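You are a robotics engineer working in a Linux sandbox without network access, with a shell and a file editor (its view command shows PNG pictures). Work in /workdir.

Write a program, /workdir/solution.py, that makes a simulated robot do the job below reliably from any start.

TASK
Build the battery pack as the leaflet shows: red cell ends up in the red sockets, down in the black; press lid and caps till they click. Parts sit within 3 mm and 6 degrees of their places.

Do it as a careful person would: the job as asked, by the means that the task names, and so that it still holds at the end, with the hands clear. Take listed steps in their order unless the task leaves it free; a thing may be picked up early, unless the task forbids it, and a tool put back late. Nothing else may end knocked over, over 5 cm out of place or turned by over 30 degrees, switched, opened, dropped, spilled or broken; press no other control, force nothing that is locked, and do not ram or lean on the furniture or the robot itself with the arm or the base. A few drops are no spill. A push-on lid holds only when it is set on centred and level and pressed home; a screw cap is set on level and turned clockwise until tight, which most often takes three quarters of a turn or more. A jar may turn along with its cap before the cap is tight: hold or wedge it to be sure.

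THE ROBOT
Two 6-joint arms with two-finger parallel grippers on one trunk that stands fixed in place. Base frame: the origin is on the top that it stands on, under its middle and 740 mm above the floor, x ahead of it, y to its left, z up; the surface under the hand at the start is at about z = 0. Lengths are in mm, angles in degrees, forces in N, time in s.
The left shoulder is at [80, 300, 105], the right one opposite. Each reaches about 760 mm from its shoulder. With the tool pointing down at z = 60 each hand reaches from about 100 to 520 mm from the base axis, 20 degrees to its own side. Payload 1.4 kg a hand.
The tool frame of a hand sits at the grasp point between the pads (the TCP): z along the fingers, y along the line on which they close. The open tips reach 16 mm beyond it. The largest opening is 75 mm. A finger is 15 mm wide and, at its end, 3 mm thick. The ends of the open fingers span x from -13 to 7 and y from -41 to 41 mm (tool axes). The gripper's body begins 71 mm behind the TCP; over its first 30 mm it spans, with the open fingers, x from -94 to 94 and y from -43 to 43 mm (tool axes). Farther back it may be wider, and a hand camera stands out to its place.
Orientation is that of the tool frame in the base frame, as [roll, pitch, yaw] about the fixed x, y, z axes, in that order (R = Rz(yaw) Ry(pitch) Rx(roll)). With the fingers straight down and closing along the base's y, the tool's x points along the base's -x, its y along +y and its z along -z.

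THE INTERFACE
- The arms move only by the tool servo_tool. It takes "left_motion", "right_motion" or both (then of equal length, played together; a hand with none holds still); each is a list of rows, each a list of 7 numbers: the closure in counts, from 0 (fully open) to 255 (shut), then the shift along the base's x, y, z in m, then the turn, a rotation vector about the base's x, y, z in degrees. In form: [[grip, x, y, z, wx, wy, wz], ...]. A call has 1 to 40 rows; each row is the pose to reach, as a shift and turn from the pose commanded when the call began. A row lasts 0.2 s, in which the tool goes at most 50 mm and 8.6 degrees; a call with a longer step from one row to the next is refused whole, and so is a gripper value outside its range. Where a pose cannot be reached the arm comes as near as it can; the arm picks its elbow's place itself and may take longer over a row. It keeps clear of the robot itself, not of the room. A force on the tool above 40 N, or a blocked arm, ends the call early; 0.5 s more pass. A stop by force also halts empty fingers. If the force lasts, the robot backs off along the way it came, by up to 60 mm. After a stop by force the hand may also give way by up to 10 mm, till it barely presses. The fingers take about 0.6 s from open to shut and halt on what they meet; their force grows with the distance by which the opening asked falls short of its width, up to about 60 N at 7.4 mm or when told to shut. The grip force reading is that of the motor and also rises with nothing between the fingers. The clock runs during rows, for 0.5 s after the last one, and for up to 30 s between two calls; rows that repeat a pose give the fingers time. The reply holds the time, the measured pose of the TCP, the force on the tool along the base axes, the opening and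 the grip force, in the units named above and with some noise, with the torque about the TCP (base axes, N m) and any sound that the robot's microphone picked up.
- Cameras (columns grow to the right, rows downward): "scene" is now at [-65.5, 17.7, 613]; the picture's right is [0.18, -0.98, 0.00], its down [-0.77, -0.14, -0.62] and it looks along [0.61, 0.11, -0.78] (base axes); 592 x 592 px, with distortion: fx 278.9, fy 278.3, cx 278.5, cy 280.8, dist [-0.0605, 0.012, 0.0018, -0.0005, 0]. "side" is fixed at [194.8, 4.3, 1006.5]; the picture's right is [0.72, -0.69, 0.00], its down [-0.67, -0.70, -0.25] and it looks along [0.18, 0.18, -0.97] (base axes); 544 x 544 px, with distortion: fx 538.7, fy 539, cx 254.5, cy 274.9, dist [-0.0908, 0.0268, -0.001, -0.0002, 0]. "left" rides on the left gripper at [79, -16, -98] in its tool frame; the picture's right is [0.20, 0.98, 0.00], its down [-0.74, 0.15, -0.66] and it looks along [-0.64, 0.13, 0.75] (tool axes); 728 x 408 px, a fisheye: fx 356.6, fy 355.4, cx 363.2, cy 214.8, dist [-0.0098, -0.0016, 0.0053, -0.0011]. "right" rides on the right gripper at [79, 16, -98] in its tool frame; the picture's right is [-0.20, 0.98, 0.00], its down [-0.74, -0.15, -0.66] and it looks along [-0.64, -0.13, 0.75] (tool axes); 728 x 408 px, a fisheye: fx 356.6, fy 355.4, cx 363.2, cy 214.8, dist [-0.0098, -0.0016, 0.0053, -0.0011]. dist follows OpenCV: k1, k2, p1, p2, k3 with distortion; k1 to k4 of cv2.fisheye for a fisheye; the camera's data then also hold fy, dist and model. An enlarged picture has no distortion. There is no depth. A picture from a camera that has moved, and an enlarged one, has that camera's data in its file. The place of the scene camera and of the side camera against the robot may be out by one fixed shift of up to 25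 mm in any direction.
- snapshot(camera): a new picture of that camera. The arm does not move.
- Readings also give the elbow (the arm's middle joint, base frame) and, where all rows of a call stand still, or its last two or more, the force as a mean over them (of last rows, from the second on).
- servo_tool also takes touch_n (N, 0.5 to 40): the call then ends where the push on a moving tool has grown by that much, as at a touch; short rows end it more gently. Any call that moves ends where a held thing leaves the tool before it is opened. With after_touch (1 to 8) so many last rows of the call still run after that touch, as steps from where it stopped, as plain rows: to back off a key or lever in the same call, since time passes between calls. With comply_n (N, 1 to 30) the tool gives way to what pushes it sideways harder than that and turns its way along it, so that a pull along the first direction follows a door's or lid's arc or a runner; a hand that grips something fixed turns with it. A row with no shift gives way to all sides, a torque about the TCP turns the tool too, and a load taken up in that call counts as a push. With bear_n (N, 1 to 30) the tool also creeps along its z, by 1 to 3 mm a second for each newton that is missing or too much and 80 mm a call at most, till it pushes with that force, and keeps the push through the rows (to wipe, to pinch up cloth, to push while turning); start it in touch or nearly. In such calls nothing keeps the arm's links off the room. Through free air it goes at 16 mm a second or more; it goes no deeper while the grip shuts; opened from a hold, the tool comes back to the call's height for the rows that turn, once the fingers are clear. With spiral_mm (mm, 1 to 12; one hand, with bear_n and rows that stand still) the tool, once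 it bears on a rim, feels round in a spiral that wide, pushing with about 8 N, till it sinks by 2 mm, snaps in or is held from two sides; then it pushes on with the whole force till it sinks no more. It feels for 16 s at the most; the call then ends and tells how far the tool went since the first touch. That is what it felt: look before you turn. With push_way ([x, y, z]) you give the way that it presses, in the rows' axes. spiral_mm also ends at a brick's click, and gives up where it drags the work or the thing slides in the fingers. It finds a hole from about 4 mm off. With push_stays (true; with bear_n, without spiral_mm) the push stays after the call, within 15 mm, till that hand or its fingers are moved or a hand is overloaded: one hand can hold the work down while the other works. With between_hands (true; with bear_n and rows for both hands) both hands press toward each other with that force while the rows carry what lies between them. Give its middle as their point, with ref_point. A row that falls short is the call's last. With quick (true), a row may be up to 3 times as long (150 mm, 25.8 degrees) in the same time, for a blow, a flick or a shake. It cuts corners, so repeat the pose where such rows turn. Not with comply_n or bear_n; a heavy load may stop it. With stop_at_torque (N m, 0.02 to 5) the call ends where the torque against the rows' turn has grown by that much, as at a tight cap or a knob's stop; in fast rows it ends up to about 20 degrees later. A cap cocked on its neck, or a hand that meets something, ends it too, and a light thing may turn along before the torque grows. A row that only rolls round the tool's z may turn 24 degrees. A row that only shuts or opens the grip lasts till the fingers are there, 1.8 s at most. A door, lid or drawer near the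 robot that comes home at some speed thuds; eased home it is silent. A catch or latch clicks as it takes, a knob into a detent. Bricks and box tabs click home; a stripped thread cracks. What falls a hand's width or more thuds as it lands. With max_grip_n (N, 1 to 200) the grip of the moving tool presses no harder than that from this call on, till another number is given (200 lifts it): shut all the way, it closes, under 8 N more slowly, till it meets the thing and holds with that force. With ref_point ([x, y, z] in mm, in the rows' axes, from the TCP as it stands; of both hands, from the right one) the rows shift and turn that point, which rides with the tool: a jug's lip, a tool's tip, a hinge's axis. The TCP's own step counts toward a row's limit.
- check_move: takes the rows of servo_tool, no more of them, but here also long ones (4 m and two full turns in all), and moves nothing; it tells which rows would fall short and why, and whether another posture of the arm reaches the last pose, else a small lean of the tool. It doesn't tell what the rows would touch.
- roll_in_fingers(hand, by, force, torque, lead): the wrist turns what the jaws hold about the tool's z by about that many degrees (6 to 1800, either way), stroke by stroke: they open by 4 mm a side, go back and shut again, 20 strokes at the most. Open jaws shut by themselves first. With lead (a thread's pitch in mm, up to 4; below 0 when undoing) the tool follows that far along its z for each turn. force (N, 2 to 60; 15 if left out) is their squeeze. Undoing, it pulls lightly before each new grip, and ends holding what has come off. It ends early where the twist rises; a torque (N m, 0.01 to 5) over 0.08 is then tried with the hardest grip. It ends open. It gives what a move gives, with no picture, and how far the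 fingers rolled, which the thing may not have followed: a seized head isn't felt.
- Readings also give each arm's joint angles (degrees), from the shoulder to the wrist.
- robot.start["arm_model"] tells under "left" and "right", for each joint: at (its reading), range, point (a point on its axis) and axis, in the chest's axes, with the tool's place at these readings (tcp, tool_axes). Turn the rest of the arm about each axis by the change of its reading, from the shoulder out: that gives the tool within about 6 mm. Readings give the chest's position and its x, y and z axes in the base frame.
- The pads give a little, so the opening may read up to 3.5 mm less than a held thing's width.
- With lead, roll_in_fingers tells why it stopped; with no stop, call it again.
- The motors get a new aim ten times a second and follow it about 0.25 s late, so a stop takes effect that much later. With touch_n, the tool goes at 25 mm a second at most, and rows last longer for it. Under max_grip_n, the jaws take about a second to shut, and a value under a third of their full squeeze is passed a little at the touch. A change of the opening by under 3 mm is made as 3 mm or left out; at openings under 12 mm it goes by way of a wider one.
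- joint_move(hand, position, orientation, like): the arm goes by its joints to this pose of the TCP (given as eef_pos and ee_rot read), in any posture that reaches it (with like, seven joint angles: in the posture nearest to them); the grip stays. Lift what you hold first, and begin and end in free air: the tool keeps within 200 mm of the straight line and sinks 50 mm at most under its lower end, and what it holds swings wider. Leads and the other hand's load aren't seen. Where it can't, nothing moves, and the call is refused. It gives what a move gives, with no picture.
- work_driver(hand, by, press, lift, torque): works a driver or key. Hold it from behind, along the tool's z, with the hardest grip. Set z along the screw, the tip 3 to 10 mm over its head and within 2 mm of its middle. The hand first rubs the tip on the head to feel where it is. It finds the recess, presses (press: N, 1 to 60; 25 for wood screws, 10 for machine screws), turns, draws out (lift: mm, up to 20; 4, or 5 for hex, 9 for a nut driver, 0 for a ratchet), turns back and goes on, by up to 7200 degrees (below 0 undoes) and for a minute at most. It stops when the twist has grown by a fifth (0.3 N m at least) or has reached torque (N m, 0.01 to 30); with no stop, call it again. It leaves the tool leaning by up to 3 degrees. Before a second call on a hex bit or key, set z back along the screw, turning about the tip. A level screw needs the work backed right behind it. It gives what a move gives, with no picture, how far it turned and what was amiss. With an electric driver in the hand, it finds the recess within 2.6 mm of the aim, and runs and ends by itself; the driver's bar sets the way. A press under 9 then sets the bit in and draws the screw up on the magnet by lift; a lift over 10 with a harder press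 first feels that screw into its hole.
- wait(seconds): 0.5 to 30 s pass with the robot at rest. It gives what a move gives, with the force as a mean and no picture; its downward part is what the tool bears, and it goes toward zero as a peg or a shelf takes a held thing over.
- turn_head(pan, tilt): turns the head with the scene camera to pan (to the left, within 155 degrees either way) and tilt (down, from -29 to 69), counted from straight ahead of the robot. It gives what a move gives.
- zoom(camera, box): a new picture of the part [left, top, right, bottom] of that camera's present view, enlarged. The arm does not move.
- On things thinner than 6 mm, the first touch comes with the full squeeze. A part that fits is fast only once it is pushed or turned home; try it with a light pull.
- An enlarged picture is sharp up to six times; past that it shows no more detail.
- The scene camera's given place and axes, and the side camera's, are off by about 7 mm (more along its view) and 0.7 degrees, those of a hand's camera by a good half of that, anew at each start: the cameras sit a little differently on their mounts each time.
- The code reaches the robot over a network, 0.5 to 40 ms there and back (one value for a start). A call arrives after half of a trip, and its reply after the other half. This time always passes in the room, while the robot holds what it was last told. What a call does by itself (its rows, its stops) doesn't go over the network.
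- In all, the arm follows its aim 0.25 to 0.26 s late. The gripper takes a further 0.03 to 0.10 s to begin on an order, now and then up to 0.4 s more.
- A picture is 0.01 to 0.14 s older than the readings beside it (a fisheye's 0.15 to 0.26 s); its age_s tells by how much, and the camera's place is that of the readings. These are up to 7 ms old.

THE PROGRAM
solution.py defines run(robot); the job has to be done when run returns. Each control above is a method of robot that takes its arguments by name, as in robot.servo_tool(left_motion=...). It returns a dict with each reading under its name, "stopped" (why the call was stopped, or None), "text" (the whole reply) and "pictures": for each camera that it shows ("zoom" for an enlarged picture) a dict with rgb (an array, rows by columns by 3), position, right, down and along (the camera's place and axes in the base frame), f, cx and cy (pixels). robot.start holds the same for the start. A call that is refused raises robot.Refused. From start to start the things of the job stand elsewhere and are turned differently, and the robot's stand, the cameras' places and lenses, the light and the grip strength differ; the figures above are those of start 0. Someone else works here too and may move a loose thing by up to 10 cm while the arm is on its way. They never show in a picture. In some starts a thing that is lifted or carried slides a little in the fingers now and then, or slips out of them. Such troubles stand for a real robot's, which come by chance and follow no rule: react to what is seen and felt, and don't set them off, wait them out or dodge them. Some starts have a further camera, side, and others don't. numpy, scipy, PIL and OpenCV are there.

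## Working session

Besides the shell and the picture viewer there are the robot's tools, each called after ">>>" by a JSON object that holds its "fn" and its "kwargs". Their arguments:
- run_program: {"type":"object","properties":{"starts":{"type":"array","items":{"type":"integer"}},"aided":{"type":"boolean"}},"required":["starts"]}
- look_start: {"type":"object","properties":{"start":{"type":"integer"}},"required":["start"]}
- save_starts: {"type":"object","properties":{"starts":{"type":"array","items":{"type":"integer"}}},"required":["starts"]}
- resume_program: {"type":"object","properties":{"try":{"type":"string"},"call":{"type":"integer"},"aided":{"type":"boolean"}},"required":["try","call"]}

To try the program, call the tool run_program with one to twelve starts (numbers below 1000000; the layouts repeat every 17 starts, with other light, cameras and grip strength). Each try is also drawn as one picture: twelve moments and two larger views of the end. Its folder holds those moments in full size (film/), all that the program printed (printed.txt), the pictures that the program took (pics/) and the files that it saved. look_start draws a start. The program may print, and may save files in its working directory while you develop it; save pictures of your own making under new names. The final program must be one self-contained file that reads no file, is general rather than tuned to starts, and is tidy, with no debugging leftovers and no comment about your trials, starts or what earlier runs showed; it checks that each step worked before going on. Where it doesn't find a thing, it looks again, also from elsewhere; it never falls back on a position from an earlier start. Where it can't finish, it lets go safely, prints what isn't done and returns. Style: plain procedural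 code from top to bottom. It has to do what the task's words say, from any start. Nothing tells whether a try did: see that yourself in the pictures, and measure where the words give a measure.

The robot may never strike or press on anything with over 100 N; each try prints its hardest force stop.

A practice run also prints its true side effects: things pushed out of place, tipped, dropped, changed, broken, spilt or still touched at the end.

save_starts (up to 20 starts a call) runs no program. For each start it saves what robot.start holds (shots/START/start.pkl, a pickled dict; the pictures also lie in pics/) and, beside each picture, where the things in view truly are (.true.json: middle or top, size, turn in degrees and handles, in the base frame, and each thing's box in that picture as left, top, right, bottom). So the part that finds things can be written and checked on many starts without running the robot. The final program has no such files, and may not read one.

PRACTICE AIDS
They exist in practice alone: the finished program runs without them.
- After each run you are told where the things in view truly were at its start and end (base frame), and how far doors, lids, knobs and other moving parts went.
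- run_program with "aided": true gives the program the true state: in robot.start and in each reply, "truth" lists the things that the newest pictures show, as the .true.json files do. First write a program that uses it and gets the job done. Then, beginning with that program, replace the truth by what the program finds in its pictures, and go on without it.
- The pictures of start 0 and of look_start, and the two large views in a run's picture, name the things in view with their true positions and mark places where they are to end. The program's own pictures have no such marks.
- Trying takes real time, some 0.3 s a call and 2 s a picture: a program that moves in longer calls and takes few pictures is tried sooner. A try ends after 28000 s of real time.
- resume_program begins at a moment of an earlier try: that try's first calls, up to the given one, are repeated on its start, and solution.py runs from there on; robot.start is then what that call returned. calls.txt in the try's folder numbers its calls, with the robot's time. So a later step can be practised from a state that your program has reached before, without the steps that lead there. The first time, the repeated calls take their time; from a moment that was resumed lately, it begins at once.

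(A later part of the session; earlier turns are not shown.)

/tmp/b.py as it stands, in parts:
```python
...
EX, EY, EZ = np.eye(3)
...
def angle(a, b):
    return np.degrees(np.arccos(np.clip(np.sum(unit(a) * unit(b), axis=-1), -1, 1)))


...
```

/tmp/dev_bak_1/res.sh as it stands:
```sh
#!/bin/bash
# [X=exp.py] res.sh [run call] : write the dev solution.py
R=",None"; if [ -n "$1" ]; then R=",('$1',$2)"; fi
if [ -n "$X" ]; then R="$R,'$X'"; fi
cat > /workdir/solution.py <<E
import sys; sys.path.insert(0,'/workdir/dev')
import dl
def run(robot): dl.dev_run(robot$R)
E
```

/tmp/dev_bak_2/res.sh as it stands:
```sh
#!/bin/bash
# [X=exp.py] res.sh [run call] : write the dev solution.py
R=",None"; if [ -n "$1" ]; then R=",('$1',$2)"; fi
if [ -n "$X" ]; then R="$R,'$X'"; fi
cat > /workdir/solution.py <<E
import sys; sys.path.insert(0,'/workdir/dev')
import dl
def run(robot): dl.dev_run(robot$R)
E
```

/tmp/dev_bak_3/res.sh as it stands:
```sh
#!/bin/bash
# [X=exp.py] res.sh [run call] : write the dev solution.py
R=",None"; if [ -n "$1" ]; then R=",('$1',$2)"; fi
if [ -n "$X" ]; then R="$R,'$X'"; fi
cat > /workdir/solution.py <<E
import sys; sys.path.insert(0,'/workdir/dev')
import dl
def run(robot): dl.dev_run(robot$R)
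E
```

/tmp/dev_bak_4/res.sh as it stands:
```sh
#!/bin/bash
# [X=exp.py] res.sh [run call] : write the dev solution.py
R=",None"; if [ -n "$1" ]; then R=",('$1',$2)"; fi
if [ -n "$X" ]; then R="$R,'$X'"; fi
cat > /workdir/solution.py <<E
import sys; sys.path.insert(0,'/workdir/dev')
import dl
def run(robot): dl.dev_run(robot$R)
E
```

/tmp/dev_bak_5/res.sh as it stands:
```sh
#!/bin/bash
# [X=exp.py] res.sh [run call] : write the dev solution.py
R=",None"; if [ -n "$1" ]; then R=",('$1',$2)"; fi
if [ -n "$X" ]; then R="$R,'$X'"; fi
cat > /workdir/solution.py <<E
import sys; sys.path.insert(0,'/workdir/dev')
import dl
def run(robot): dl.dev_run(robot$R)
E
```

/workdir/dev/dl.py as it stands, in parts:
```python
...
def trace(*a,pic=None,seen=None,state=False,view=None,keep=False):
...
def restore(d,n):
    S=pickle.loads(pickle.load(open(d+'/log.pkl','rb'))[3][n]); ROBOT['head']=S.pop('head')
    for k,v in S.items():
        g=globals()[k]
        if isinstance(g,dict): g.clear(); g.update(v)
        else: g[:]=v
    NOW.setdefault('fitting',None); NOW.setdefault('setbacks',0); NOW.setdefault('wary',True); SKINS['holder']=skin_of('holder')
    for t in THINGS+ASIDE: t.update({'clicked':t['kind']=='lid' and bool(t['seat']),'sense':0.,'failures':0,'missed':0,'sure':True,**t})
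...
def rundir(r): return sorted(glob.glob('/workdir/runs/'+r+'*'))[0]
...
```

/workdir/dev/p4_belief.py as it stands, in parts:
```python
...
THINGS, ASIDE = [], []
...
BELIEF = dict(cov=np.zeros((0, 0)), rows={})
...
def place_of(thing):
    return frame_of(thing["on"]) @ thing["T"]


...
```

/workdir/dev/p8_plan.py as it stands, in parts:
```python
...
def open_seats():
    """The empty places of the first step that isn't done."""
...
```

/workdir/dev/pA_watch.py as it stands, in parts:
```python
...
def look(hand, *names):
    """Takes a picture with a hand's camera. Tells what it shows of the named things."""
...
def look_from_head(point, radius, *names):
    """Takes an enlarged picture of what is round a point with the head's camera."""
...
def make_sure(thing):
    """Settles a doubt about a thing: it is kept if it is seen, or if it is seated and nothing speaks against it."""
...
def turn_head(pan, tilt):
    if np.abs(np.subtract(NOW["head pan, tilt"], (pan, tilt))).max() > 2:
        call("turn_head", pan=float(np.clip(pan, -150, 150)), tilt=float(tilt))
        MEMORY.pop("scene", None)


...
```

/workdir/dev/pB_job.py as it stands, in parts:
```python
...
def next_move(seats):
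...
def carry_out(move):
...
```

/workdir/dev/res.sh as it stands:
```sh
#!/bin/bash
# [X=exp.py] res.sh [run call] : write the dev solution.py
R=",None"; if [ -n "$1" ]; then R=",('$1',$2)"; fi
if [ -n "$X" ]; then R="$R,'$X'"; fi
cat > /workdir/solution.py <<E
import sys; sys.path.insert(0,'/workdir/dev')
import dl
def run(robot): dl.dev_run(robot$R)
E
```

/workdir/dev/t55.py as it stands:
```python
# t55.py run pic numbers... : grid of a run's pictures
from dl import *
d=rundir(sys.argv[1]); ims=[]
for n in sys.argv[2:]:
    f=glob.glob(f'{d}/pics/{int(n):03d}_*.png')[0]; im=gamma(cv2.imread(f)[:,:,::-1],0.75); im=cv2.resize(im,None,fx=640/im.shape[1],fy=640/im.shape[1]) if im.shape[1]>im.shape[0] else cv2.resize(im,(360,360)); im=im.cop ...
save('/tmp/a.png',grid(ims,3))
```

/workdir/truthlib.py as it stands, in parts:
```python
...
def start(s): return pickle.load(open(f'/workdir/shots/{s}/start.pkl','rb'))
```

View /tmp/a.png

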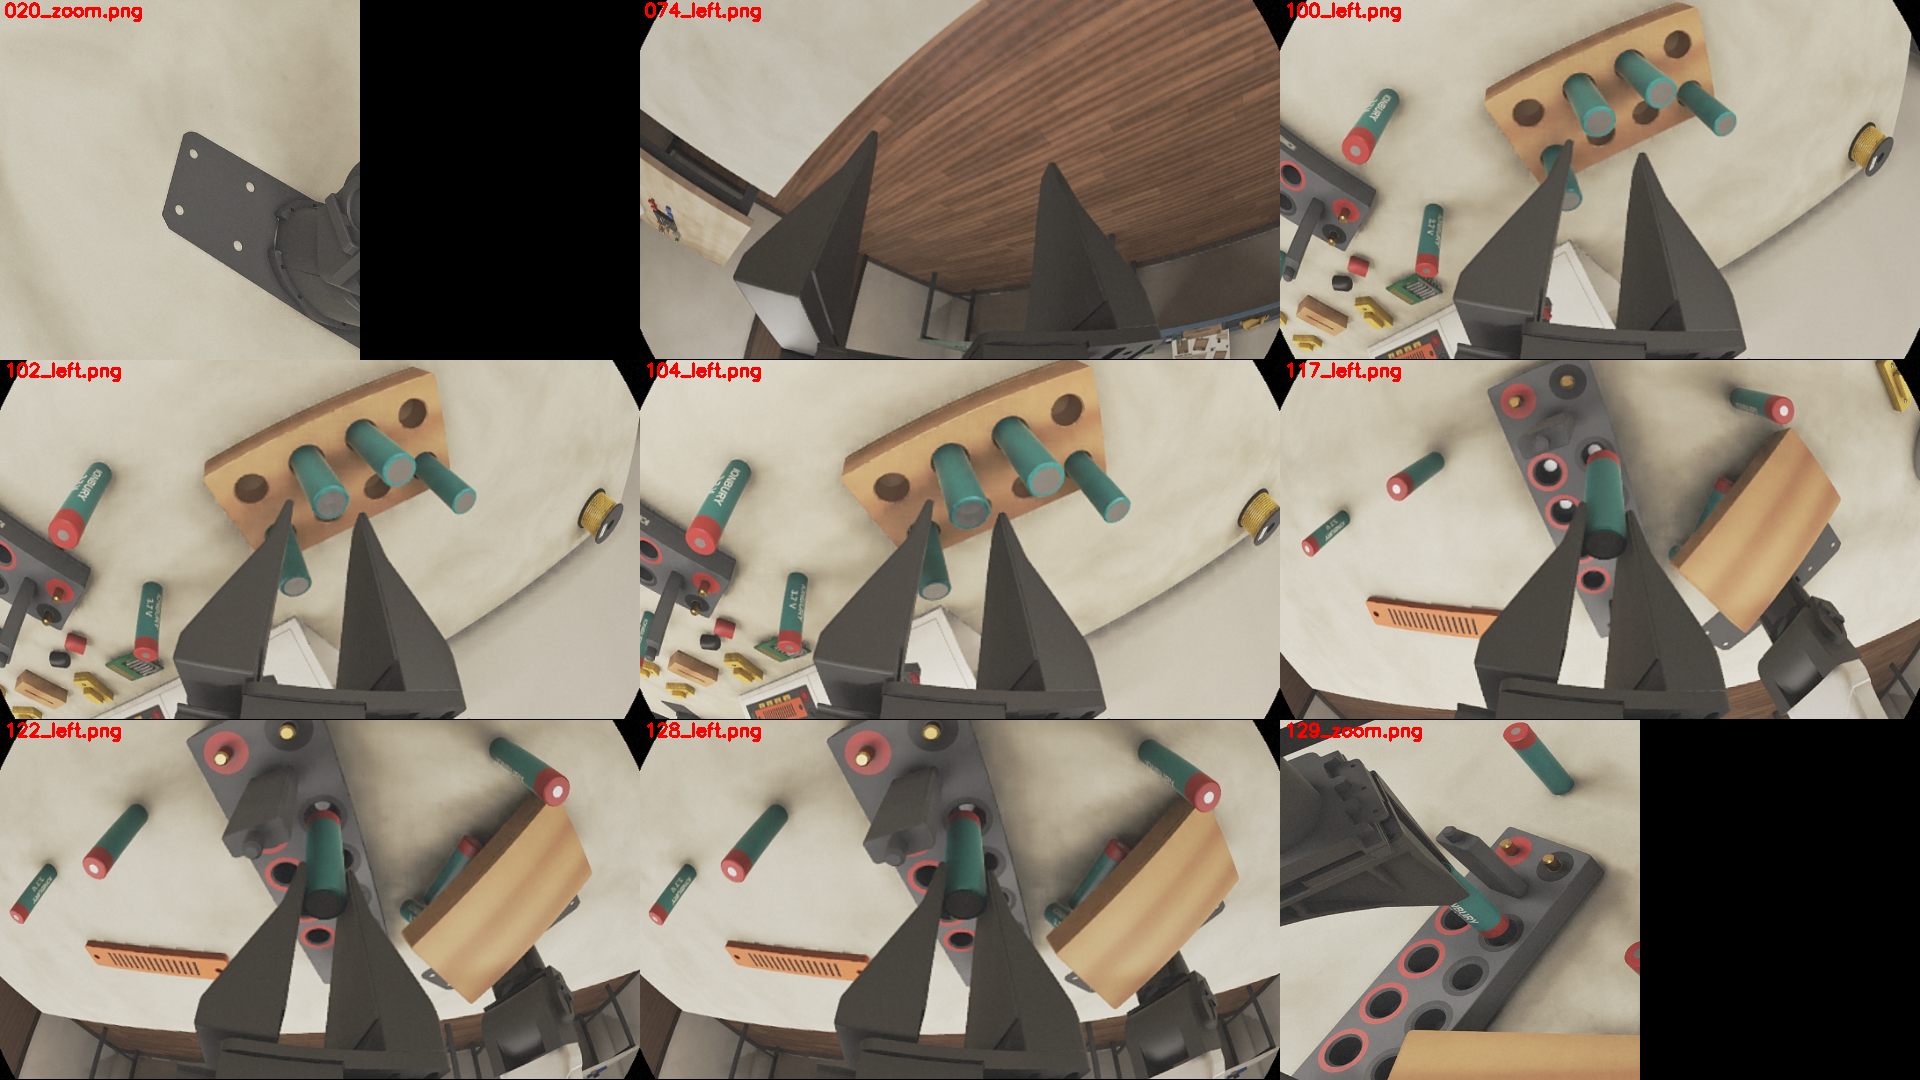

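```bash
cd /workdir/dev; cat > x6.py <<'E'
def work():
    trace("state", keep=True)
    while [t for t in THINGS if not t['sure']]: make_sure([t for t in THINGS if not t['sure']][0])
    trace('things',[(t['name'],place_of(t)[:3,3].round(1)) for t in THINGS])
    carry_out(next_move(open_seats())); look('left'); look_from_head(np.array([560,400,30.]),120)
    raise SystemError
E
X=x6.py ./res.sh
```

```text
(no output)
```

>>> {"fn": "run_program", "kwargs": {"starts": [508], "aided": true}}

```text
start 508: the program ran to its end; ended at 173 s after 72 calls; force stops 0; side effects: bp cell7 is still touched; picture: runs/042_start508/film.png
truly, at the start (base frame, mm): cell holder middle [279.0, 345.0, 48.0], turned 146.0 degrees; pack cell middle [417.0, 384.0, 33.0], turned 179.0 degrees; pack cell middle [495.0, 500.0, 33.0], turned -35.0 degrees; pack cell middle [452.0, 283.0, 33.0], turned 150.0 degrees; pack cell middle [247.0, 194.0, 33.0], turned -176.0 degrees; pack cell middle [626.0, 431.0, 38.0], turned -141.0 degrees; pack cell middle [573.0, 440.0, 38.0], turned -141.0 degrees; pack cell middle [545.0, 417.0, 38.0], turned -141.0 degrees; pack cell middle [542.0, 363.0, 38.0], turned -141.0 degrees; contact bridge middle [155.0, 235.0, 12.0], turned 10.0 degrees; contact bridge middle [168.0, -52.0, 12.0], turned 108.0 degrees; contact bridge middle [351.0, 95.0, 12.0], turned 20.0 degrees; contact bridge middle [131.0, 31.0, 12.0], turned -95.0 degrees; balancer board middle [418.0, 161.0, 7.0], turned 38.0 degrees; pack lid middle [354.0, 559.0, 5.0], turned -147.0 degrees; red terminal cap middle [360.0, 203.0, 9.0], turned -118.0 degrees
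truly, at the end (base frame, mm): cell holder middle [279.0, 345.0, 48.0], turned 146.0 degrees; pack cell middle [417.0, 384.0, 33.0], turned 179.0 degrees; pack cell middle [495.0, 500.0, 33.0], turned -35.0 degrees; pack cell middle [452.0, 283.0, 33.0], turned 150.0 degrees; pack cell middle [247.0, 194.0, 33.0], turned -176.0 degrees; pack cell middle [626.0, 431.0, 38.0], turned -141.0 degrees; pack cell middle [573.0, 440.0, 38.0], turned -141.0 degrees; pack cell middle [545.0, 417.0, 38.0], turned -141.0 degrees; pack cell middle [542.0, 363.0, 65.0], turned -141.0 degrees; contact bridge middle [155.0, 235.0, 12.0], turned 10.0 degrees; contact bridge middle [168.0, -52.0, 12.0], turned 108.0 degrees; contact bridge middle [351.0, 95.0, 12.0], turned 20.0 degrees; contact bridge middle [131.0, 31.0, 12.0], turned -95.0 degrees; balancer board middle [418.0, 161.0, 7.0], turned 38.0 degrees; pack lid middle [354.0, 559.0, 5.0], turned -147.0 degrees; red terminal cap middle [360.0, 203.0, 9.0], turned -118.0 degrees
Traceback (most recent call last):
  File "/workdir/dev/dl.py", line 197, in dev_run
    run(Recorder(robot))
    ~~~^^^^^^^^^^^^^^^^^
  File "/workdir/dev/pB_job.py", line 428, in run
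    work()
    ~~~~^^
  File "x6.py", line 6, in work
    from truthlib import truth,start
        ^^^^^^^^^^^^^^^^^
SystemError

calls 72 real 166 clock 172.6
```

```bash
cd /workdir/dev; grep "rack\|survey\|peeked\|things\|MOVE\|adopt cell\|picture scene None" ../runs/042_start508/trace.txt | cut -c1-200 | head -50; tail -n 22 ../runs/042_start508/trace.txt | grep drive | cut -c1-160
```

```text
[3] picture scene None [5.14 0.05 0.16]
[5] picture scene None [5.14 0.05 0.16]
[5] guess rack [-73.89 495.22  -1.24] area [5972.5] edges [0.04] colour [0.66] shown [1.]
[5] guess rack [-96.69 475.83   8.77] area [4796.44] edges [0.06] colour [0.67] shown [1.]
[5] guess rack [561.49 413.34   2.37] area [4541.77] edges [0.73] colour [0.61] shown [1.]
[5] adopt rack [569.01 416.53   0.  ] 0.71 56 None
[7] adopt cell [450.95 291.    32.51] 0.98 92 None
[7] adopt cell 2 [246.13 203.53  32.52] 0.94 100 None
[7] adopt cell 3 [418.79 393.18  32.51] 0.99 65 None
[10]   sight rack share 0.63 count 218 surprise 8 spread 3.2 [-3.71 -1.25  0.72 -0.04  0.45 -0.62]
[10] adopt cell 4 [628.4  439.76  37.13] 0.89 83 None
[10] adopt cell 5 [549.8  427.64  37.58] 0.72 73 None
[10] adopt cell 6 [545.15 372.59  37.84] 0.88 73 None
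[10] adopt cell 7 [498.8  509.09  32.53] 0.93 113 None
[17]   sight rack share 0.73 count 237 surprise 4 spread 2.3 [-4.53  0.72  3.45 -0.04  0.04  0.01]
[21] picture scene None [5.14 0.05 0.16]
[21]   sight rack share 0.86 count 44 surprise 2 spread 8.0 [-5.77  1.24  2.18  0.25  0.1   0.27]
[23] picture scene None [5.15 0.05 0.16]
[23]   sight rack share 0.77 count 80 surprise 3 spread 7.9 [-6.69  2.03  4.75  0.21  0.22  0.43]
[24] survey {'cell': 1}
[27]   sight rack share 0.95 count 68 surprise 3 spread 3.0 [-1.25  0.5   3.02 -0.03 -0.6  -0.02]
[29]   sight rack share 0.81 count 209 surprise 9 spread 10.1 [ 1.26 11.63  4.61  0.19 -0.56  0.09]
[33]   sight rack share 0.59 count 32 surprise 3 spread 5.4 [-1.89 -2.07  3.21 -0.15 -0.45 -0.11]
[35]   sight rack share 0.91 count 56 surprise 1 spread 3.4 [-0.75 -0.69  0.85  0.05 -0.1   0.08]
[41]   again rack 0.86 23 (np.float64(0.86), array([-6.43,  1.83, -5.33,  0.83,  0.48, -0.19]))
[41]   sight rack share 0.86 count 71 surprise 13 spread 4.3 [-6.43  1.83 -5.33  0.83  0.48 -0.19]
[43]   sight rack share 0.86 count 109 surprise 3 spread 2.3 [-1.11 -1.03 -0.25  0.01  0.17 -0.26]
[45]   sight rack share 0.91 count 119 surprise 1 spread 2.6 [-1.47  0.03  1.16  0.02  0.05  0.02]
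[53]   sight rack share 0.62 count 46 surprise 1 spread 4.6 [ 0.16 -0.19  1.25  0.08 -0.23 -0.09]
[59]   sight rack share 0.92 count 81 surprise 6 spread 2.0 [ 1.99  1.11 -1.25  0.1   0.07  0.09]
[59] adopt cell 8 [548.36 420.13  37.6 ] 0.91 51 None
[59] peeked {}
[59] things [('leaflet', array([439.8, 104.6,   0.3])), ('rack', array([573.4, 416. ,   0.3])), ('stand', array([256.9,  69.6,  -0.2])), ('holder', array([279.2, 346.3,   0.1])), ('cell', array([453.4
[59] MOVE left cell 6 None [544.94 366.5   37.96] -> cell at (-51, 18) [310.98 302.61  39.75] tilt 32 30 grasp [  5.     0.   -31.66]
[63]   sight rack share 0.85 count 160 surprise 5 spread 2.4 [-1.3  -0.1   2.22 -0.14 -0.21 -0.1 ]
[65]   sight rack share 0.82 count 196 surprise 0 spread 1.1 [ 0.18 -0.07  0.17 -0.02  0.08  0.02]
[67]   sight rack share 0.80 count 205 surprise 3 spread 0.9 [ 0.28 -0.68  0.28  0.06  0.01 -0.04]
[71]   sight rack share 0.86 count 163 surprise 6 spread 1.3 [-1.46  0.08  0.83 -0.09 -0.14 -0.06]
[72]   sight rack share 0.59 count 206 surprise 8 spread 2.3 [-1.97  0.56  0.13 -0.06  0.11  0.16]
[68] drive left rows 6 off [ 0.14 -0.04 -0.08] [-1.38 -0.52  0.7 ] F [-4.5  0.3 -0.3] w 27.9 {'touch_n': 20.0}  
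[69] drive left rows 8 off [ 0.13 -0.14 -0.08] [-0.08  0.28  1.3 ] F [2.2 0.6 2.3] w 17.3 {'max_grip_n': 30.0}  
[70] drive left rows 6 off [0.02 0.3  0.1 ] [ 0.17  0.75 -2.33] F [-0.6 -0.2 -1.4] w 17.3   
```

```bash
cd /workdir/dev; grep -n "RACK\|rack" p2_shapes.py | head; cat > /workdir/solution.py <<'E'
def run(robot):
    print(robot.start['text'][:600])
    print([(t['centre'],t['tilt']) for t in robot.snapshot(camera='left')['truth'] if t['name']=='pack cell'])
    robot.turn_head(pan=35,tilt=42)
    robot.zoom(camera='scene',box=[225,205,345,325])
    robot.snapshot(camera='side')
E
```

```text
77:RACK_HOLES = [(x, y) for x in (-54.0, -18.0, 18.0, 54.0) for y in (-20.0, 20.0)]
143:    rack=shape([prism("wood", oblong(0, 0, 152, 84, 4), 0, 22)] + [mark("any", circle(x, y, 10), 22.02) for x, y in RACK_HOLES]))
```

>>> {"fn": "resume_program", "kwargs": {"try": "041_start508", "call": 88, "aided": true}}

```text
start 508: the program ran to its end; ended at 225 s after 4 calls; force stops 0; side effects: bp cell6 is still touched; picture: runs/043_start508/film.png
truly, at the start (base frame, mm): cell holder middle [279.0, 345.0, 48.0], turned 146.0 degrees; pack cell middle [417.0, 384.0, 33.0], turned 179.0 degrees; pack cell middle [495.0, 500.0, 33.0], turned -35.0 degrees; pack cell middle [452.0, 283.0, 33.0], turned 150.0 degrees; pack cell middle [247.0, 194.0, 33.0], turned -176.0 degrees; pack cell middle [626.0, 431.0, 38.0], turned -141.0 degrees; pack cell middle [573.0, 440.0, 38.0], turned -141.0 degrees; pack cell middle [545.0, 417.0, 38.0], turned -141.0 degrees; pack cell middle [542.0, 363.0, 38.0], turned -141.0 degrees; contact bridge middle [155.0, 235.0, 12.0], turned 10.0 degrees; contact bridge middle [168.0, -52.0, 12.0], turned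 108.0 degrees; contact bridge middle [351.0, 95.0, 12.0], turned 20.0 degrees; contact bridge middle [131.0, 31.0, 12.0], turned -95.0 degrees; balancer board middle [418.0, 161.0, 7.0], turned 38.0 degrees; pack lid middle [354.0, 559.0, 5.0], turned -147.0 degrees; red terminal cap middle [360.0, 203.0, 9.0], turned -118.0 degrees
truly, at the end (base frame, mm): cell holder middle [279.0, 345.0, 48.0], turned 146.0 degrees; pack cell middle [417.0, 384.0, 33.0], turned 179.0 degrees; pack cell middle [495.0, 500.0, 33.0], turned -35.0 degrees; pack cell middle [452.0, 283.0, 33.0], turned 150.0 degrees; pack cell middle [247.0, 194.0, 33.0], turned -176.0 degrees; pack cell middle [626.0, 427.0, 59.0], turned -142.0 degrees; pack cell middle [573.0, 437.0, 60.0], turned -143.0 degrees; pack cell middle [541.0, 415.0, 65.0], turned -141.0 degrees; pack cell middle [541.0, 361.0, 58.0], turned -142.0 degrees; contact bridge middle [155.0, 235.0, 12.0], turned 10.0 degrees; contact bridge middle [168.0, -52.0, 12.0], turned 108.0 degrees; contact bridge middle [351.0, 95.0, 12.0], turned 20.0 degrees; contact bridge middle [131.0, 31.0, 12.0], turned -95.0 degrees; balancer board middle [418.0, 161.0, 7.0], turned 38.0 degrees; pack lid middle [354.0, 559.0, 5.0], turned -147.0 degrees; red terminal cap middle [360.0, 203.0, 9.0], turned -118.0 degrees
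clock: 223.4
left_eef_pos: [541.4, 410.5, 97.2]
left_ee_rot: [169.7, 0.6, 88.4]
left_ft_force: [1.2, 0.6, -2.4]
left_mean force: [-0.04, 0.23, -3.48]
left_ft_torque: [0.09, 0.1, -0.02]
left_grip_width: 17.3
left_grip_force: 30.2
left_joint angles: [-8.7, 40.7, 0.0, 56.4, 72.8, 87.6, -100.1]
left_elbow: [250.1, 329.0, 305.1]
right_eef_pos: [306.7, -249.7, 337.6]
right_ee_rot: [179.8, 47.1, -168.6]
right_ft_force: [-0.6, 0.6, -0.5]
right_mean force: [-0.04, -0.05, -0.88]
right_ft_torque: [0.05, -0.05, -0.01]
right_grip_width: 75.1
right_grip_force: 0.1
right_joint angles: [11.4, -20.0, 0.0, 78.1
[([417.0, 384.0, 33.0], 0), ([495.0, 500.0, 33.0], 0), ([452.0, 283.0, 33.0], 0), ([247.0, 194.0, 33.0], 0), ([626.0, 428.0, 59.0], 178), ([573.0, 437.0, 60.0], 178), ([541.0, 415.0, 64.0], 171), ([541.0, 361.0, 58.0], 178)]
```

```bash
cd /workdir/dev; ls ../runs/043_start508/pics | grep png; python t55.py 043_start508 $(ls ../runs/043_start508/pics | grep "png" | grep -v "^000" | cut -c1-3 | sed 's/^0*//'); sed -n 110,180p p4_belief.py; cat p5_look.py; grep -n "^def fit" -A48 p3_fit.py | tail -52
```

```text
115_left.png
117_zoom.png
118_side.png


def eye_of(pic):
    if pic["camera"] in HANDS:
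        hand = pic["camera"]
        return tool_of(hand) @ ARMS[hand]["mount"] @ twist(ERROR[hand + " camera"])
    return shift(*ERROR["scene"][:3]) @ camera_pose(pic) @ twist(ERROR["scene"][3:])


def slopes(name):
    """How the pose of a tool or a thing changes, as a twist about the base frame, with all the errors."""
    H = np.zeros((6, len(BELIEF["cov"])))
    if name in HANDS:
        J, torque = joint_axes(name, backward(name, ARMS[name]["read"])[0])
        H[:, BELIEF["rows"][name]] = np.hstack([lever(shift(*FOOT[name])), J, J * torque, J * ARMS[name]["lash"],
                                                lever(tool_of(name))])
    elif name is not None:
        thing = named(name)
        H = slopes(thing["on"])
        H[:, BELIEF["rows"][name]] = lever(frame_of(thing["on"]) @ shift(*thing["T"][:3, 3]))
    return H


def eye_slopes(pic):
    camera = pic["camera"]
    H = slopes(camera if camera in HANDS else None)
    if camera in HANDS:
        H[:, BELIEF["rows"][camera + " camera"]] = lever(eye_of(pic))
    else:
        H[:, BELIEF["rows"]["scene"]] = np.hstack([np.eye(6, 3), lever(eye_of(pic))])
    return H


def nudged(T, e):
    return pose(twist(e)[:3, :3] @ T[:3, :3], T[:3, 3] + e[:3])


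def correct(H, info, pull):
    """Takes in a measurement of H times the errors, given by its information matrix and vector."""
    P = BELIEF["cov"]
    gain = P @ H.T @ np.linalg.inv(np.eye(len(H)) + info @ H @ P @ H.T)
    step = gain @ pull
    P = P - gain @ info @ H @ P
    BELIEF["cov"] = (P + P.T) / 2
    for name in ERROR:
        ERROR[name] += step[BELIEF["rows"][name]]
    for thing in THINGS:
        e, axis = step[BELIEF["rows"][thing["name"]]], thing["T"][:3, 2] * (thing["kind"] in ROUND)
        thing["T"] = nudged(thing["T"], np.r_[e[:3], e[3:] - axis * (axis @ e[3:])])


def hand_over(thing, carrier):
    """From now on the thing rides on a hand, on another thing or (None) on the bench."""
    T, before = place_of(thing), slopes(thing["name"])
    thing["on"], thing["T"] = carrier, inv(frame_of(carrier)) @ T
    A = np.eye(len(BELIEF["cov"]))
    A[BELIEF["rows"][thing["name"]]] = inv(lever(frame_of(carrier) @ shift(*thing["T"][:3, 3]))) @ (before - slopes(carrier))
    BELIEF["cov"] = A @ BELIEF["cov"] @ A.T


def add_thing(kind, T, cov):
    names = [kind] + ["%s %d" % (kind, n) for n in range(2, 40)]
    name = next(name for name in names if all(t["name"] != name for t in THINGS + ASIDE))
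    thing = dict(name=name, kind=kind, T=T, on=None, seat=None, sure=True, clicked=False, sense=0.0, failures=0, missed=0)
    THINGS.append(thing)
    enlist(thing["name"], cov)
    return thing


# ---------------------------------------------------------------- looking at known things

CAPS = ("red_cap", "black_cap")
ROUND = ("cell",) + CAPS
FINGERS = {}


def fingers_of(hand):
    opening = round(2 * max(NOW[hand + "_grip_width"], 0)) / 2
    if opening not in FINGERS:
        FINGERS[opening] = fingers_shape(opening)
    return FINGERS[opening]


def whole_scene():
    """The things in their order, then both hands' fingers, then the rest of the robot."""
    frames = {hand: true_links(hand) for hand in HANDS}
    carriers = {None: np.eye(4), **{hand: frames[hand][3] for hand in HANDS}}
    carriers.update({t["name"]: t["T"] for t in THINGS if t["on"] is None})
    return ([(SHAPES[t["kind"]], carriers[t["on"]] @ t["T"]) for t in THINGS]
            + [(fingers_of(hand), frames[hand][3]) for hand in HANDS]
            + [part for hand in HANDS for part in zip(LINKS[hand], frames[hand])] + [(STANDS, np.eye(4))])


def number_of(thing):
    return [t["name"] for t in THINGS].index(thing["name"])


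def roughness(pic, C, F, radius):
    """Covariance of what a fit gets wrong however many edges it finds, about frame F."""
    sight = (F[:3, 3] - C[:3, 3]) @ F[:3, :3]
    blur = 0.1 + 0.25 * np.linalg.norm(sight) / pic["f"]
    R = variances([blur] * 3, [np.degrees(0.7 * blur / radius)] * 3)
    R[:3, :3] += np.outer(sight, sight) * (0.7 * blur / radius) ** 2
    return R


def examine(pic, thing):
    """Fits a thing, or the fingers of a hand, to a picture. Changes nothing that is believed."""
    scene, C = whole_scene(), eye_of(pic)
    name = thing if thing in HANDS else thing["name"]
    number = len(THINGS) + HANDS.index(name) if name in HANDS else number_of(thing)
    form, T = scene[number]
    F = T if name in HANDS else T @ shift(*form["middle"])
    H = inv(lever(F)) @ (slopes(name) - eye_slopes(pic))
    free = np.diag([1, 1, 1, 1, 1, float(name in HANDS or thing["kind"] not in ROUND)])
    rough = roughness(pic, C, F, form["radius"])
    expected = free @ (H @ BELIEF["cov"] @ H.T + rough) @ free
    cov = 2 * expected
    J = pixel_slopes(pic, C, F, apply(T, form["points"][::7]))
    riders = [i for i, other in enumerate(THINGS) if other["on"] == name and name not in HANDS]
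    seen = fit(pic, C, scene, [number] + riders, F, cov, search=np.einsum("nij,jk,nik->n", J, cov, J).mean() > 2.5 ** 2)
    if seen is None:
        return None
    info, pull = free @ seen["info"] @ free, free @ (seen["info"] @ seen["twist"] + seen["pull"])
    soften = np.linalg.inv(np.eye(6) + info @ rough)
    shrink = np.linalg.inv(np.eye(6) + info @ expected)
    v = seen["twist"]
    seen.update(H=H, F=F, T=seen["move"] @ T, info=soften @ info, pull=soften @ pull, surprise=v @ shrink @ info @ v,
                spread=np.sqrt(np.trace(expected[:3, :3])))
    return seen


def absorb(seen):
    weight = min(1.0, 12 / max(seen["surprise"], 1e-6))
    correct(seen["H"], weight * seen["info"], weight * seen["pull"])
196:def fit(pic, C, scene, movers, F, cov, search=True):
197-    """Moves the movers as one until the edges of the first lie on the picture's. The twist is about frame F and has
198-    the prior covariance cov. Gives the twist, its information matrix and the share of edges that were found."""
199-    scene, start, v = list(scene), [scene[i][1] for i in movers], np.zeros(6)
200-    stiffness, sight = np.linalg.inv(cov + 1e-8 * np.eye(6)), unit(F[:3, 3] - C[:3, 3])
201-    for stage, reaches in enumerate(((), (5, 3.5), (2.5, 2))):
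202-        if stage == 0 and not search:
203-            continue
204-        now = shift(*-sight * (sight @ F[:3, :3] @ v[:3])) @ F @ twist(v)  # what hides what is judged at the believed depth
205-        for i, T in zip(movers, start):
206-            scene[i] = (scene[i][0], now @ inv(F) @ T)
207-        edges = visible_edges(pic, C, scene, movers[:1] if stage else movers)
208-        if edges is None:
209-            return None
210-        J = pixel_slopes(pic, C, now, edges["P"])
211-        if stage == 0:
212-            v = rough_search(pic, edges, J, cov)[0]
213-            continue
214-        local, A = apply(inv(now), edges["P"]), np.einsum("ni,nij->nj", edges["n"], J)
215-        for reach in reaches:
216-            offset, trust, unknown = find_edges(pic, edges, project(pic, apply(inv(C) @ F @ twist(v), local)), reach)
217-            dv = np.zeros(6)
218-            for tolerance in np.array([0.8, 0.5, 0.35, 0.3]) * reach:
219-                w = trust * np.where(unknown, 0.4, 1.0) / (1 + ((offset - A @ dv) / tolerance) ** 2) ** 2
220-                w *= 4.0 * min(1.0, 40 / max(w.sum(), 1))
221-                info = A.T @ (A * w[:, None])
222-                dv = np.linalg.solve(info + stiffness, A.T @ (w * offset) - stiffness @ v)
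223-            v = v + dv
224-    left = offset - A @ dv
225-    found = trust * (np.abs(left) < 1.2)
226-    count = np.where(unknown, 0.15, 1.0)
227-    return dict(twist=v, info=info, pull=A.T @ (w * left), share=found @ count / count.sum(), count=count.sum(),
228-                edges=edges, left=left, found=found, move=F @ twist(v) @ inv(F))
229-
```

View /tmp/a.png

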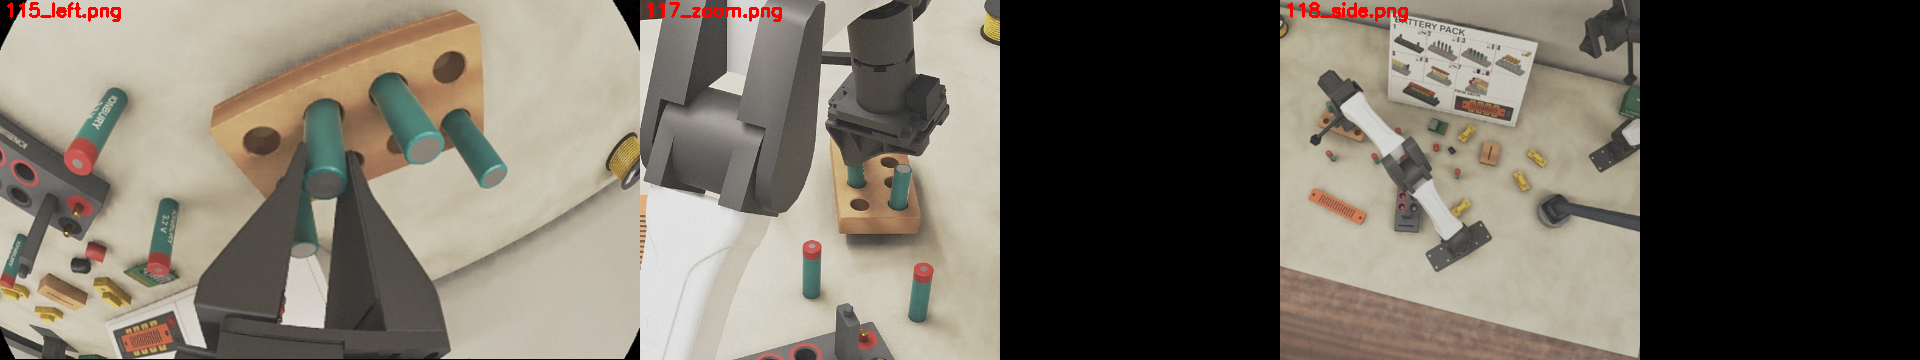

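```bash
cd /workdir/dev; grep "cell 5\|cell 8\|guess cell" ../runs/042_start508/trace.txt | grep -v things | cut -c1-170 | head -60; python - <<'E'
from dl import *
restore(rundir('042'),59)
for t in THINGS:
    if t['kind']=='cell': print(t['name'],t['T'][:3,3].round(1),round(angle(t['T'][:3,2],EZ),1),np.sqrt(np.diag(BELIEF['cov'])[BELIEF['rows'][t['name']]]))
E
```

```text
[7] guess cell [450.13 291.2   32.14] area [874.29 810.93 700.98 660.16] edges [0.98 0.97 0.94 0.98] colour [0.92 0.93 0.93 0.93] shown [0.94 0.91 0.86 1.  ]
[7] guess cell [245.99 204.03  32.49] area [657.04 522.05 441.89] edges [0.95 0.96 0.95] colour [0.91 0.92 0.92] shown [1. 1. 1.]
[7] guess cell [417.68 392.57  32.73] area [637.32 610.9  546.83] edges [0.98 0.97 0.98] colour [0.9  0.92 0.94] shown [0.71 0.7  0.73]
[10] guess cell [627.34 439.17  36.9 ] area [1059.03] edges [0.87] colour [0.9] shown [0.77]
[10] guess cell [546.36 425.46  37.52] area [1057.24] edges [0.75] colour [0.91] shown [0.77]
[10] adopt cell 5 [549.8  427.64  37.58] 0.72 73 None
[10] guess cell [543.47 371.89  37.82] area [962.01] edges [0.88] colour [0.84] shown [0.76]
[10] guess cell [498.38 508.83  32.72] area [705.65 672.66 562.42] edges [0.93 0.93 0.95] colour [0.72 0.71 0.74] shown [1. 1. 1.]
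[17]   again cell 5 0.3 5 (np.float64(0.28), array([-2.72, -0.77,  0.66,  1.08, -4.6 ,  0.  ]))
[17]   sight cell 5 share 0.30 count 65 surprise 5 spread 4.9 [ 1.08 -0.71  0.93  0.69 -0.23 -0.  ]
[17]   absent? cell 5 0.77 0.04
[19] guess cell [636.07 483.33   8.23] area [67.65 66.87] edges [0.59 0.63] colour [0.53 0.49] shown [0.42 0.39]
[19] forget cell 8 [636.07 483.33   8.23]
[19] guess cell [652.29 480.24   9.  ] area [65.88] edges [0.22] colour [0.24] shown [0.28]
    TRUTH cell 5 err [-21.8 -19.6  -0.4] true [573.0, 440.0, 38.0] tilt 180 | cell 5 err [ 6.2  3.4 -0.4] true [545.0, 417.0, 38.0] tilt 180 | lid err [16.8 11.4 -0.1] tr
[29]   again cell 5 0.32 17 (np.float64(0.51), array([13.64,  5.7 ,  0.94, -1.04, 27.94,  0.  ]))
[29]   sight cell 5 share 0.51 count 49 surprise 9 spread 2.1 [13.64  5.7   0.94 -1.04 27.94  0.  ]
[29] guess cell [593.31 440.23  32.32] area [105.89] edges [0.17] colour [0.31] shown [0.49]
[59]   again cell 5 0.3 71 (np.float64(0.65), array([ 22.39,  -2.31,  11.41, -10.66,  -5.36,   0.  ]))
[59]   sight cell 5 share 0.65 count 48 surprise 13 spread 2.9 [ 22.39  -2.31  11.41 -10.66  -5.36   0.  ]
[59] guess cell [556.72 417.94  32.39] area [300.17] edges [0.41] colour [0.64] shown [0.62]
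[59] guess cell [547.05 420.57  37.52] area [626.55 327.  ] edges [0.92 0.62] colour [0.79 0.91] shown [0.52 0.57]
[59] adopt cell 8 [548.36 420.13  37.6 ] 0.91 51 None
    TRUTH cell 5 err [10.5  0.5 -0.4] true [573.0, 440.0, 38.0] tilt 180 | lid err [ 8.8  6.4 -0.7] true [354.0, 559.0, 5.0] tilt 0
[63]   sight cell 8 share 0.81 count 59 surprise 4 spread 1.7 [ 1.78 -0.81  1.29 -0.06 -0.21  0.  ]
[63]   again cell 5 0.24 22 (np.float64(0.27), array([22.42, -1.6 ,  9.51,  8.77,  7.74,  0.  ]))
[63]   sight cell 5 share 0.24 count 34 surprise 22 spread 2.1 [-0.92  1.42  2.51  0.34  1.08  0.  ]
[63]   absent? cell 5 0.45 0.3
[65]   sight cell 8 share 0.75 count 59 surprise 2 spread 1.2 [1.31 0.02 0.97 0.11 0.36 0.  ]
[65]   again cell 5 0.11 17 (np.float64(0.34), array([20.55, -5.89,  6.13, 19.44, 17.81,  0.  ]))
[65]   sight cell 5 share 0.11 count 49 surprise 17 spread 2.0 [ 1.97  3.56  1.42  0.33 -0.26  0.  ]
[67]   sight cell 8 share 0.63 count 65 surprise 1 spread 1.1 [ 1.27  0.19  0.7  -0.08 -0.07 -0.  ]
[67]   again cell 5 0.25 31 (np.float64(0.21), array([13.27,  0.47,  6.22,  5.81,  5.31,  0.  ]))
[67]   sight cell 5 share 0.25 count 41 surprise 31 spread 2.0 [1.4  3.24 4.44 0.26 1.03 0.  ]
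    TRUTH cell 5 err [10.5  0.7 -0.4] true [573.0, 440.0, 38.0] tilt 180 | cell 6 err [ 3.   2.1 -0.3] true [542.0, 363.0, 38.0] tilt 180 | lid err [ 8.9  6.4 -0.7] true 
[71]   sight cell 8 share 0.61 count 68 surprise 1 spread 1.2 [ 0.64 -0.2   0.36 -0.16 -0.37  0.  ]
[71]   again cell 5 0.24 25 (np.float64(0.18), array([16.73, -3.99,  5.85, 13.47, 12.45, -0.  ]))
[71]   sight cell 5 share 0.24 count 46 surprise 25 spread 2.0 [-0.04  2.33  3.16  0.71  0.94  0.  ]
[71]   absent? cell 5 0.34 0.47
cell [453.4 284.7  32.4] 0.5 [ 2.66  3.39  0.18  0.15  0.18 20.61]
cell 2 [247.2 194.5  32.4] 0.1 [ 2.46  2.6   0.19  0.14  0.14 35.9 ]
cell 3 [418.  386.6  32.5] 0.5 [ 2.99  3.24  0.19  0.15  0.2  31.15]
cell 4 [629.9 435.5  37.2] 179.7 [ 3.22  4.24  0.27  0.38  0.54 49.32]
cell 5 [583.5 441.7  37.6] 148.5 [3.4  3.96 0.3  0.41 0.61 1.56]
cell 6 [544.9 366.5  38. ] 178.2 [ 2.95  3.82  0.26  0.37  0.42 14.43]
cell 7 [497.4 503.4  32.5] 0.2 [ 3.46  3.6   0.19  0.15  0.17 80.41]
cell 8 [548.4 420.1  37.6] 178.0 [ 3.27  3.85  0.3   0.52  0.88 78.94]
```

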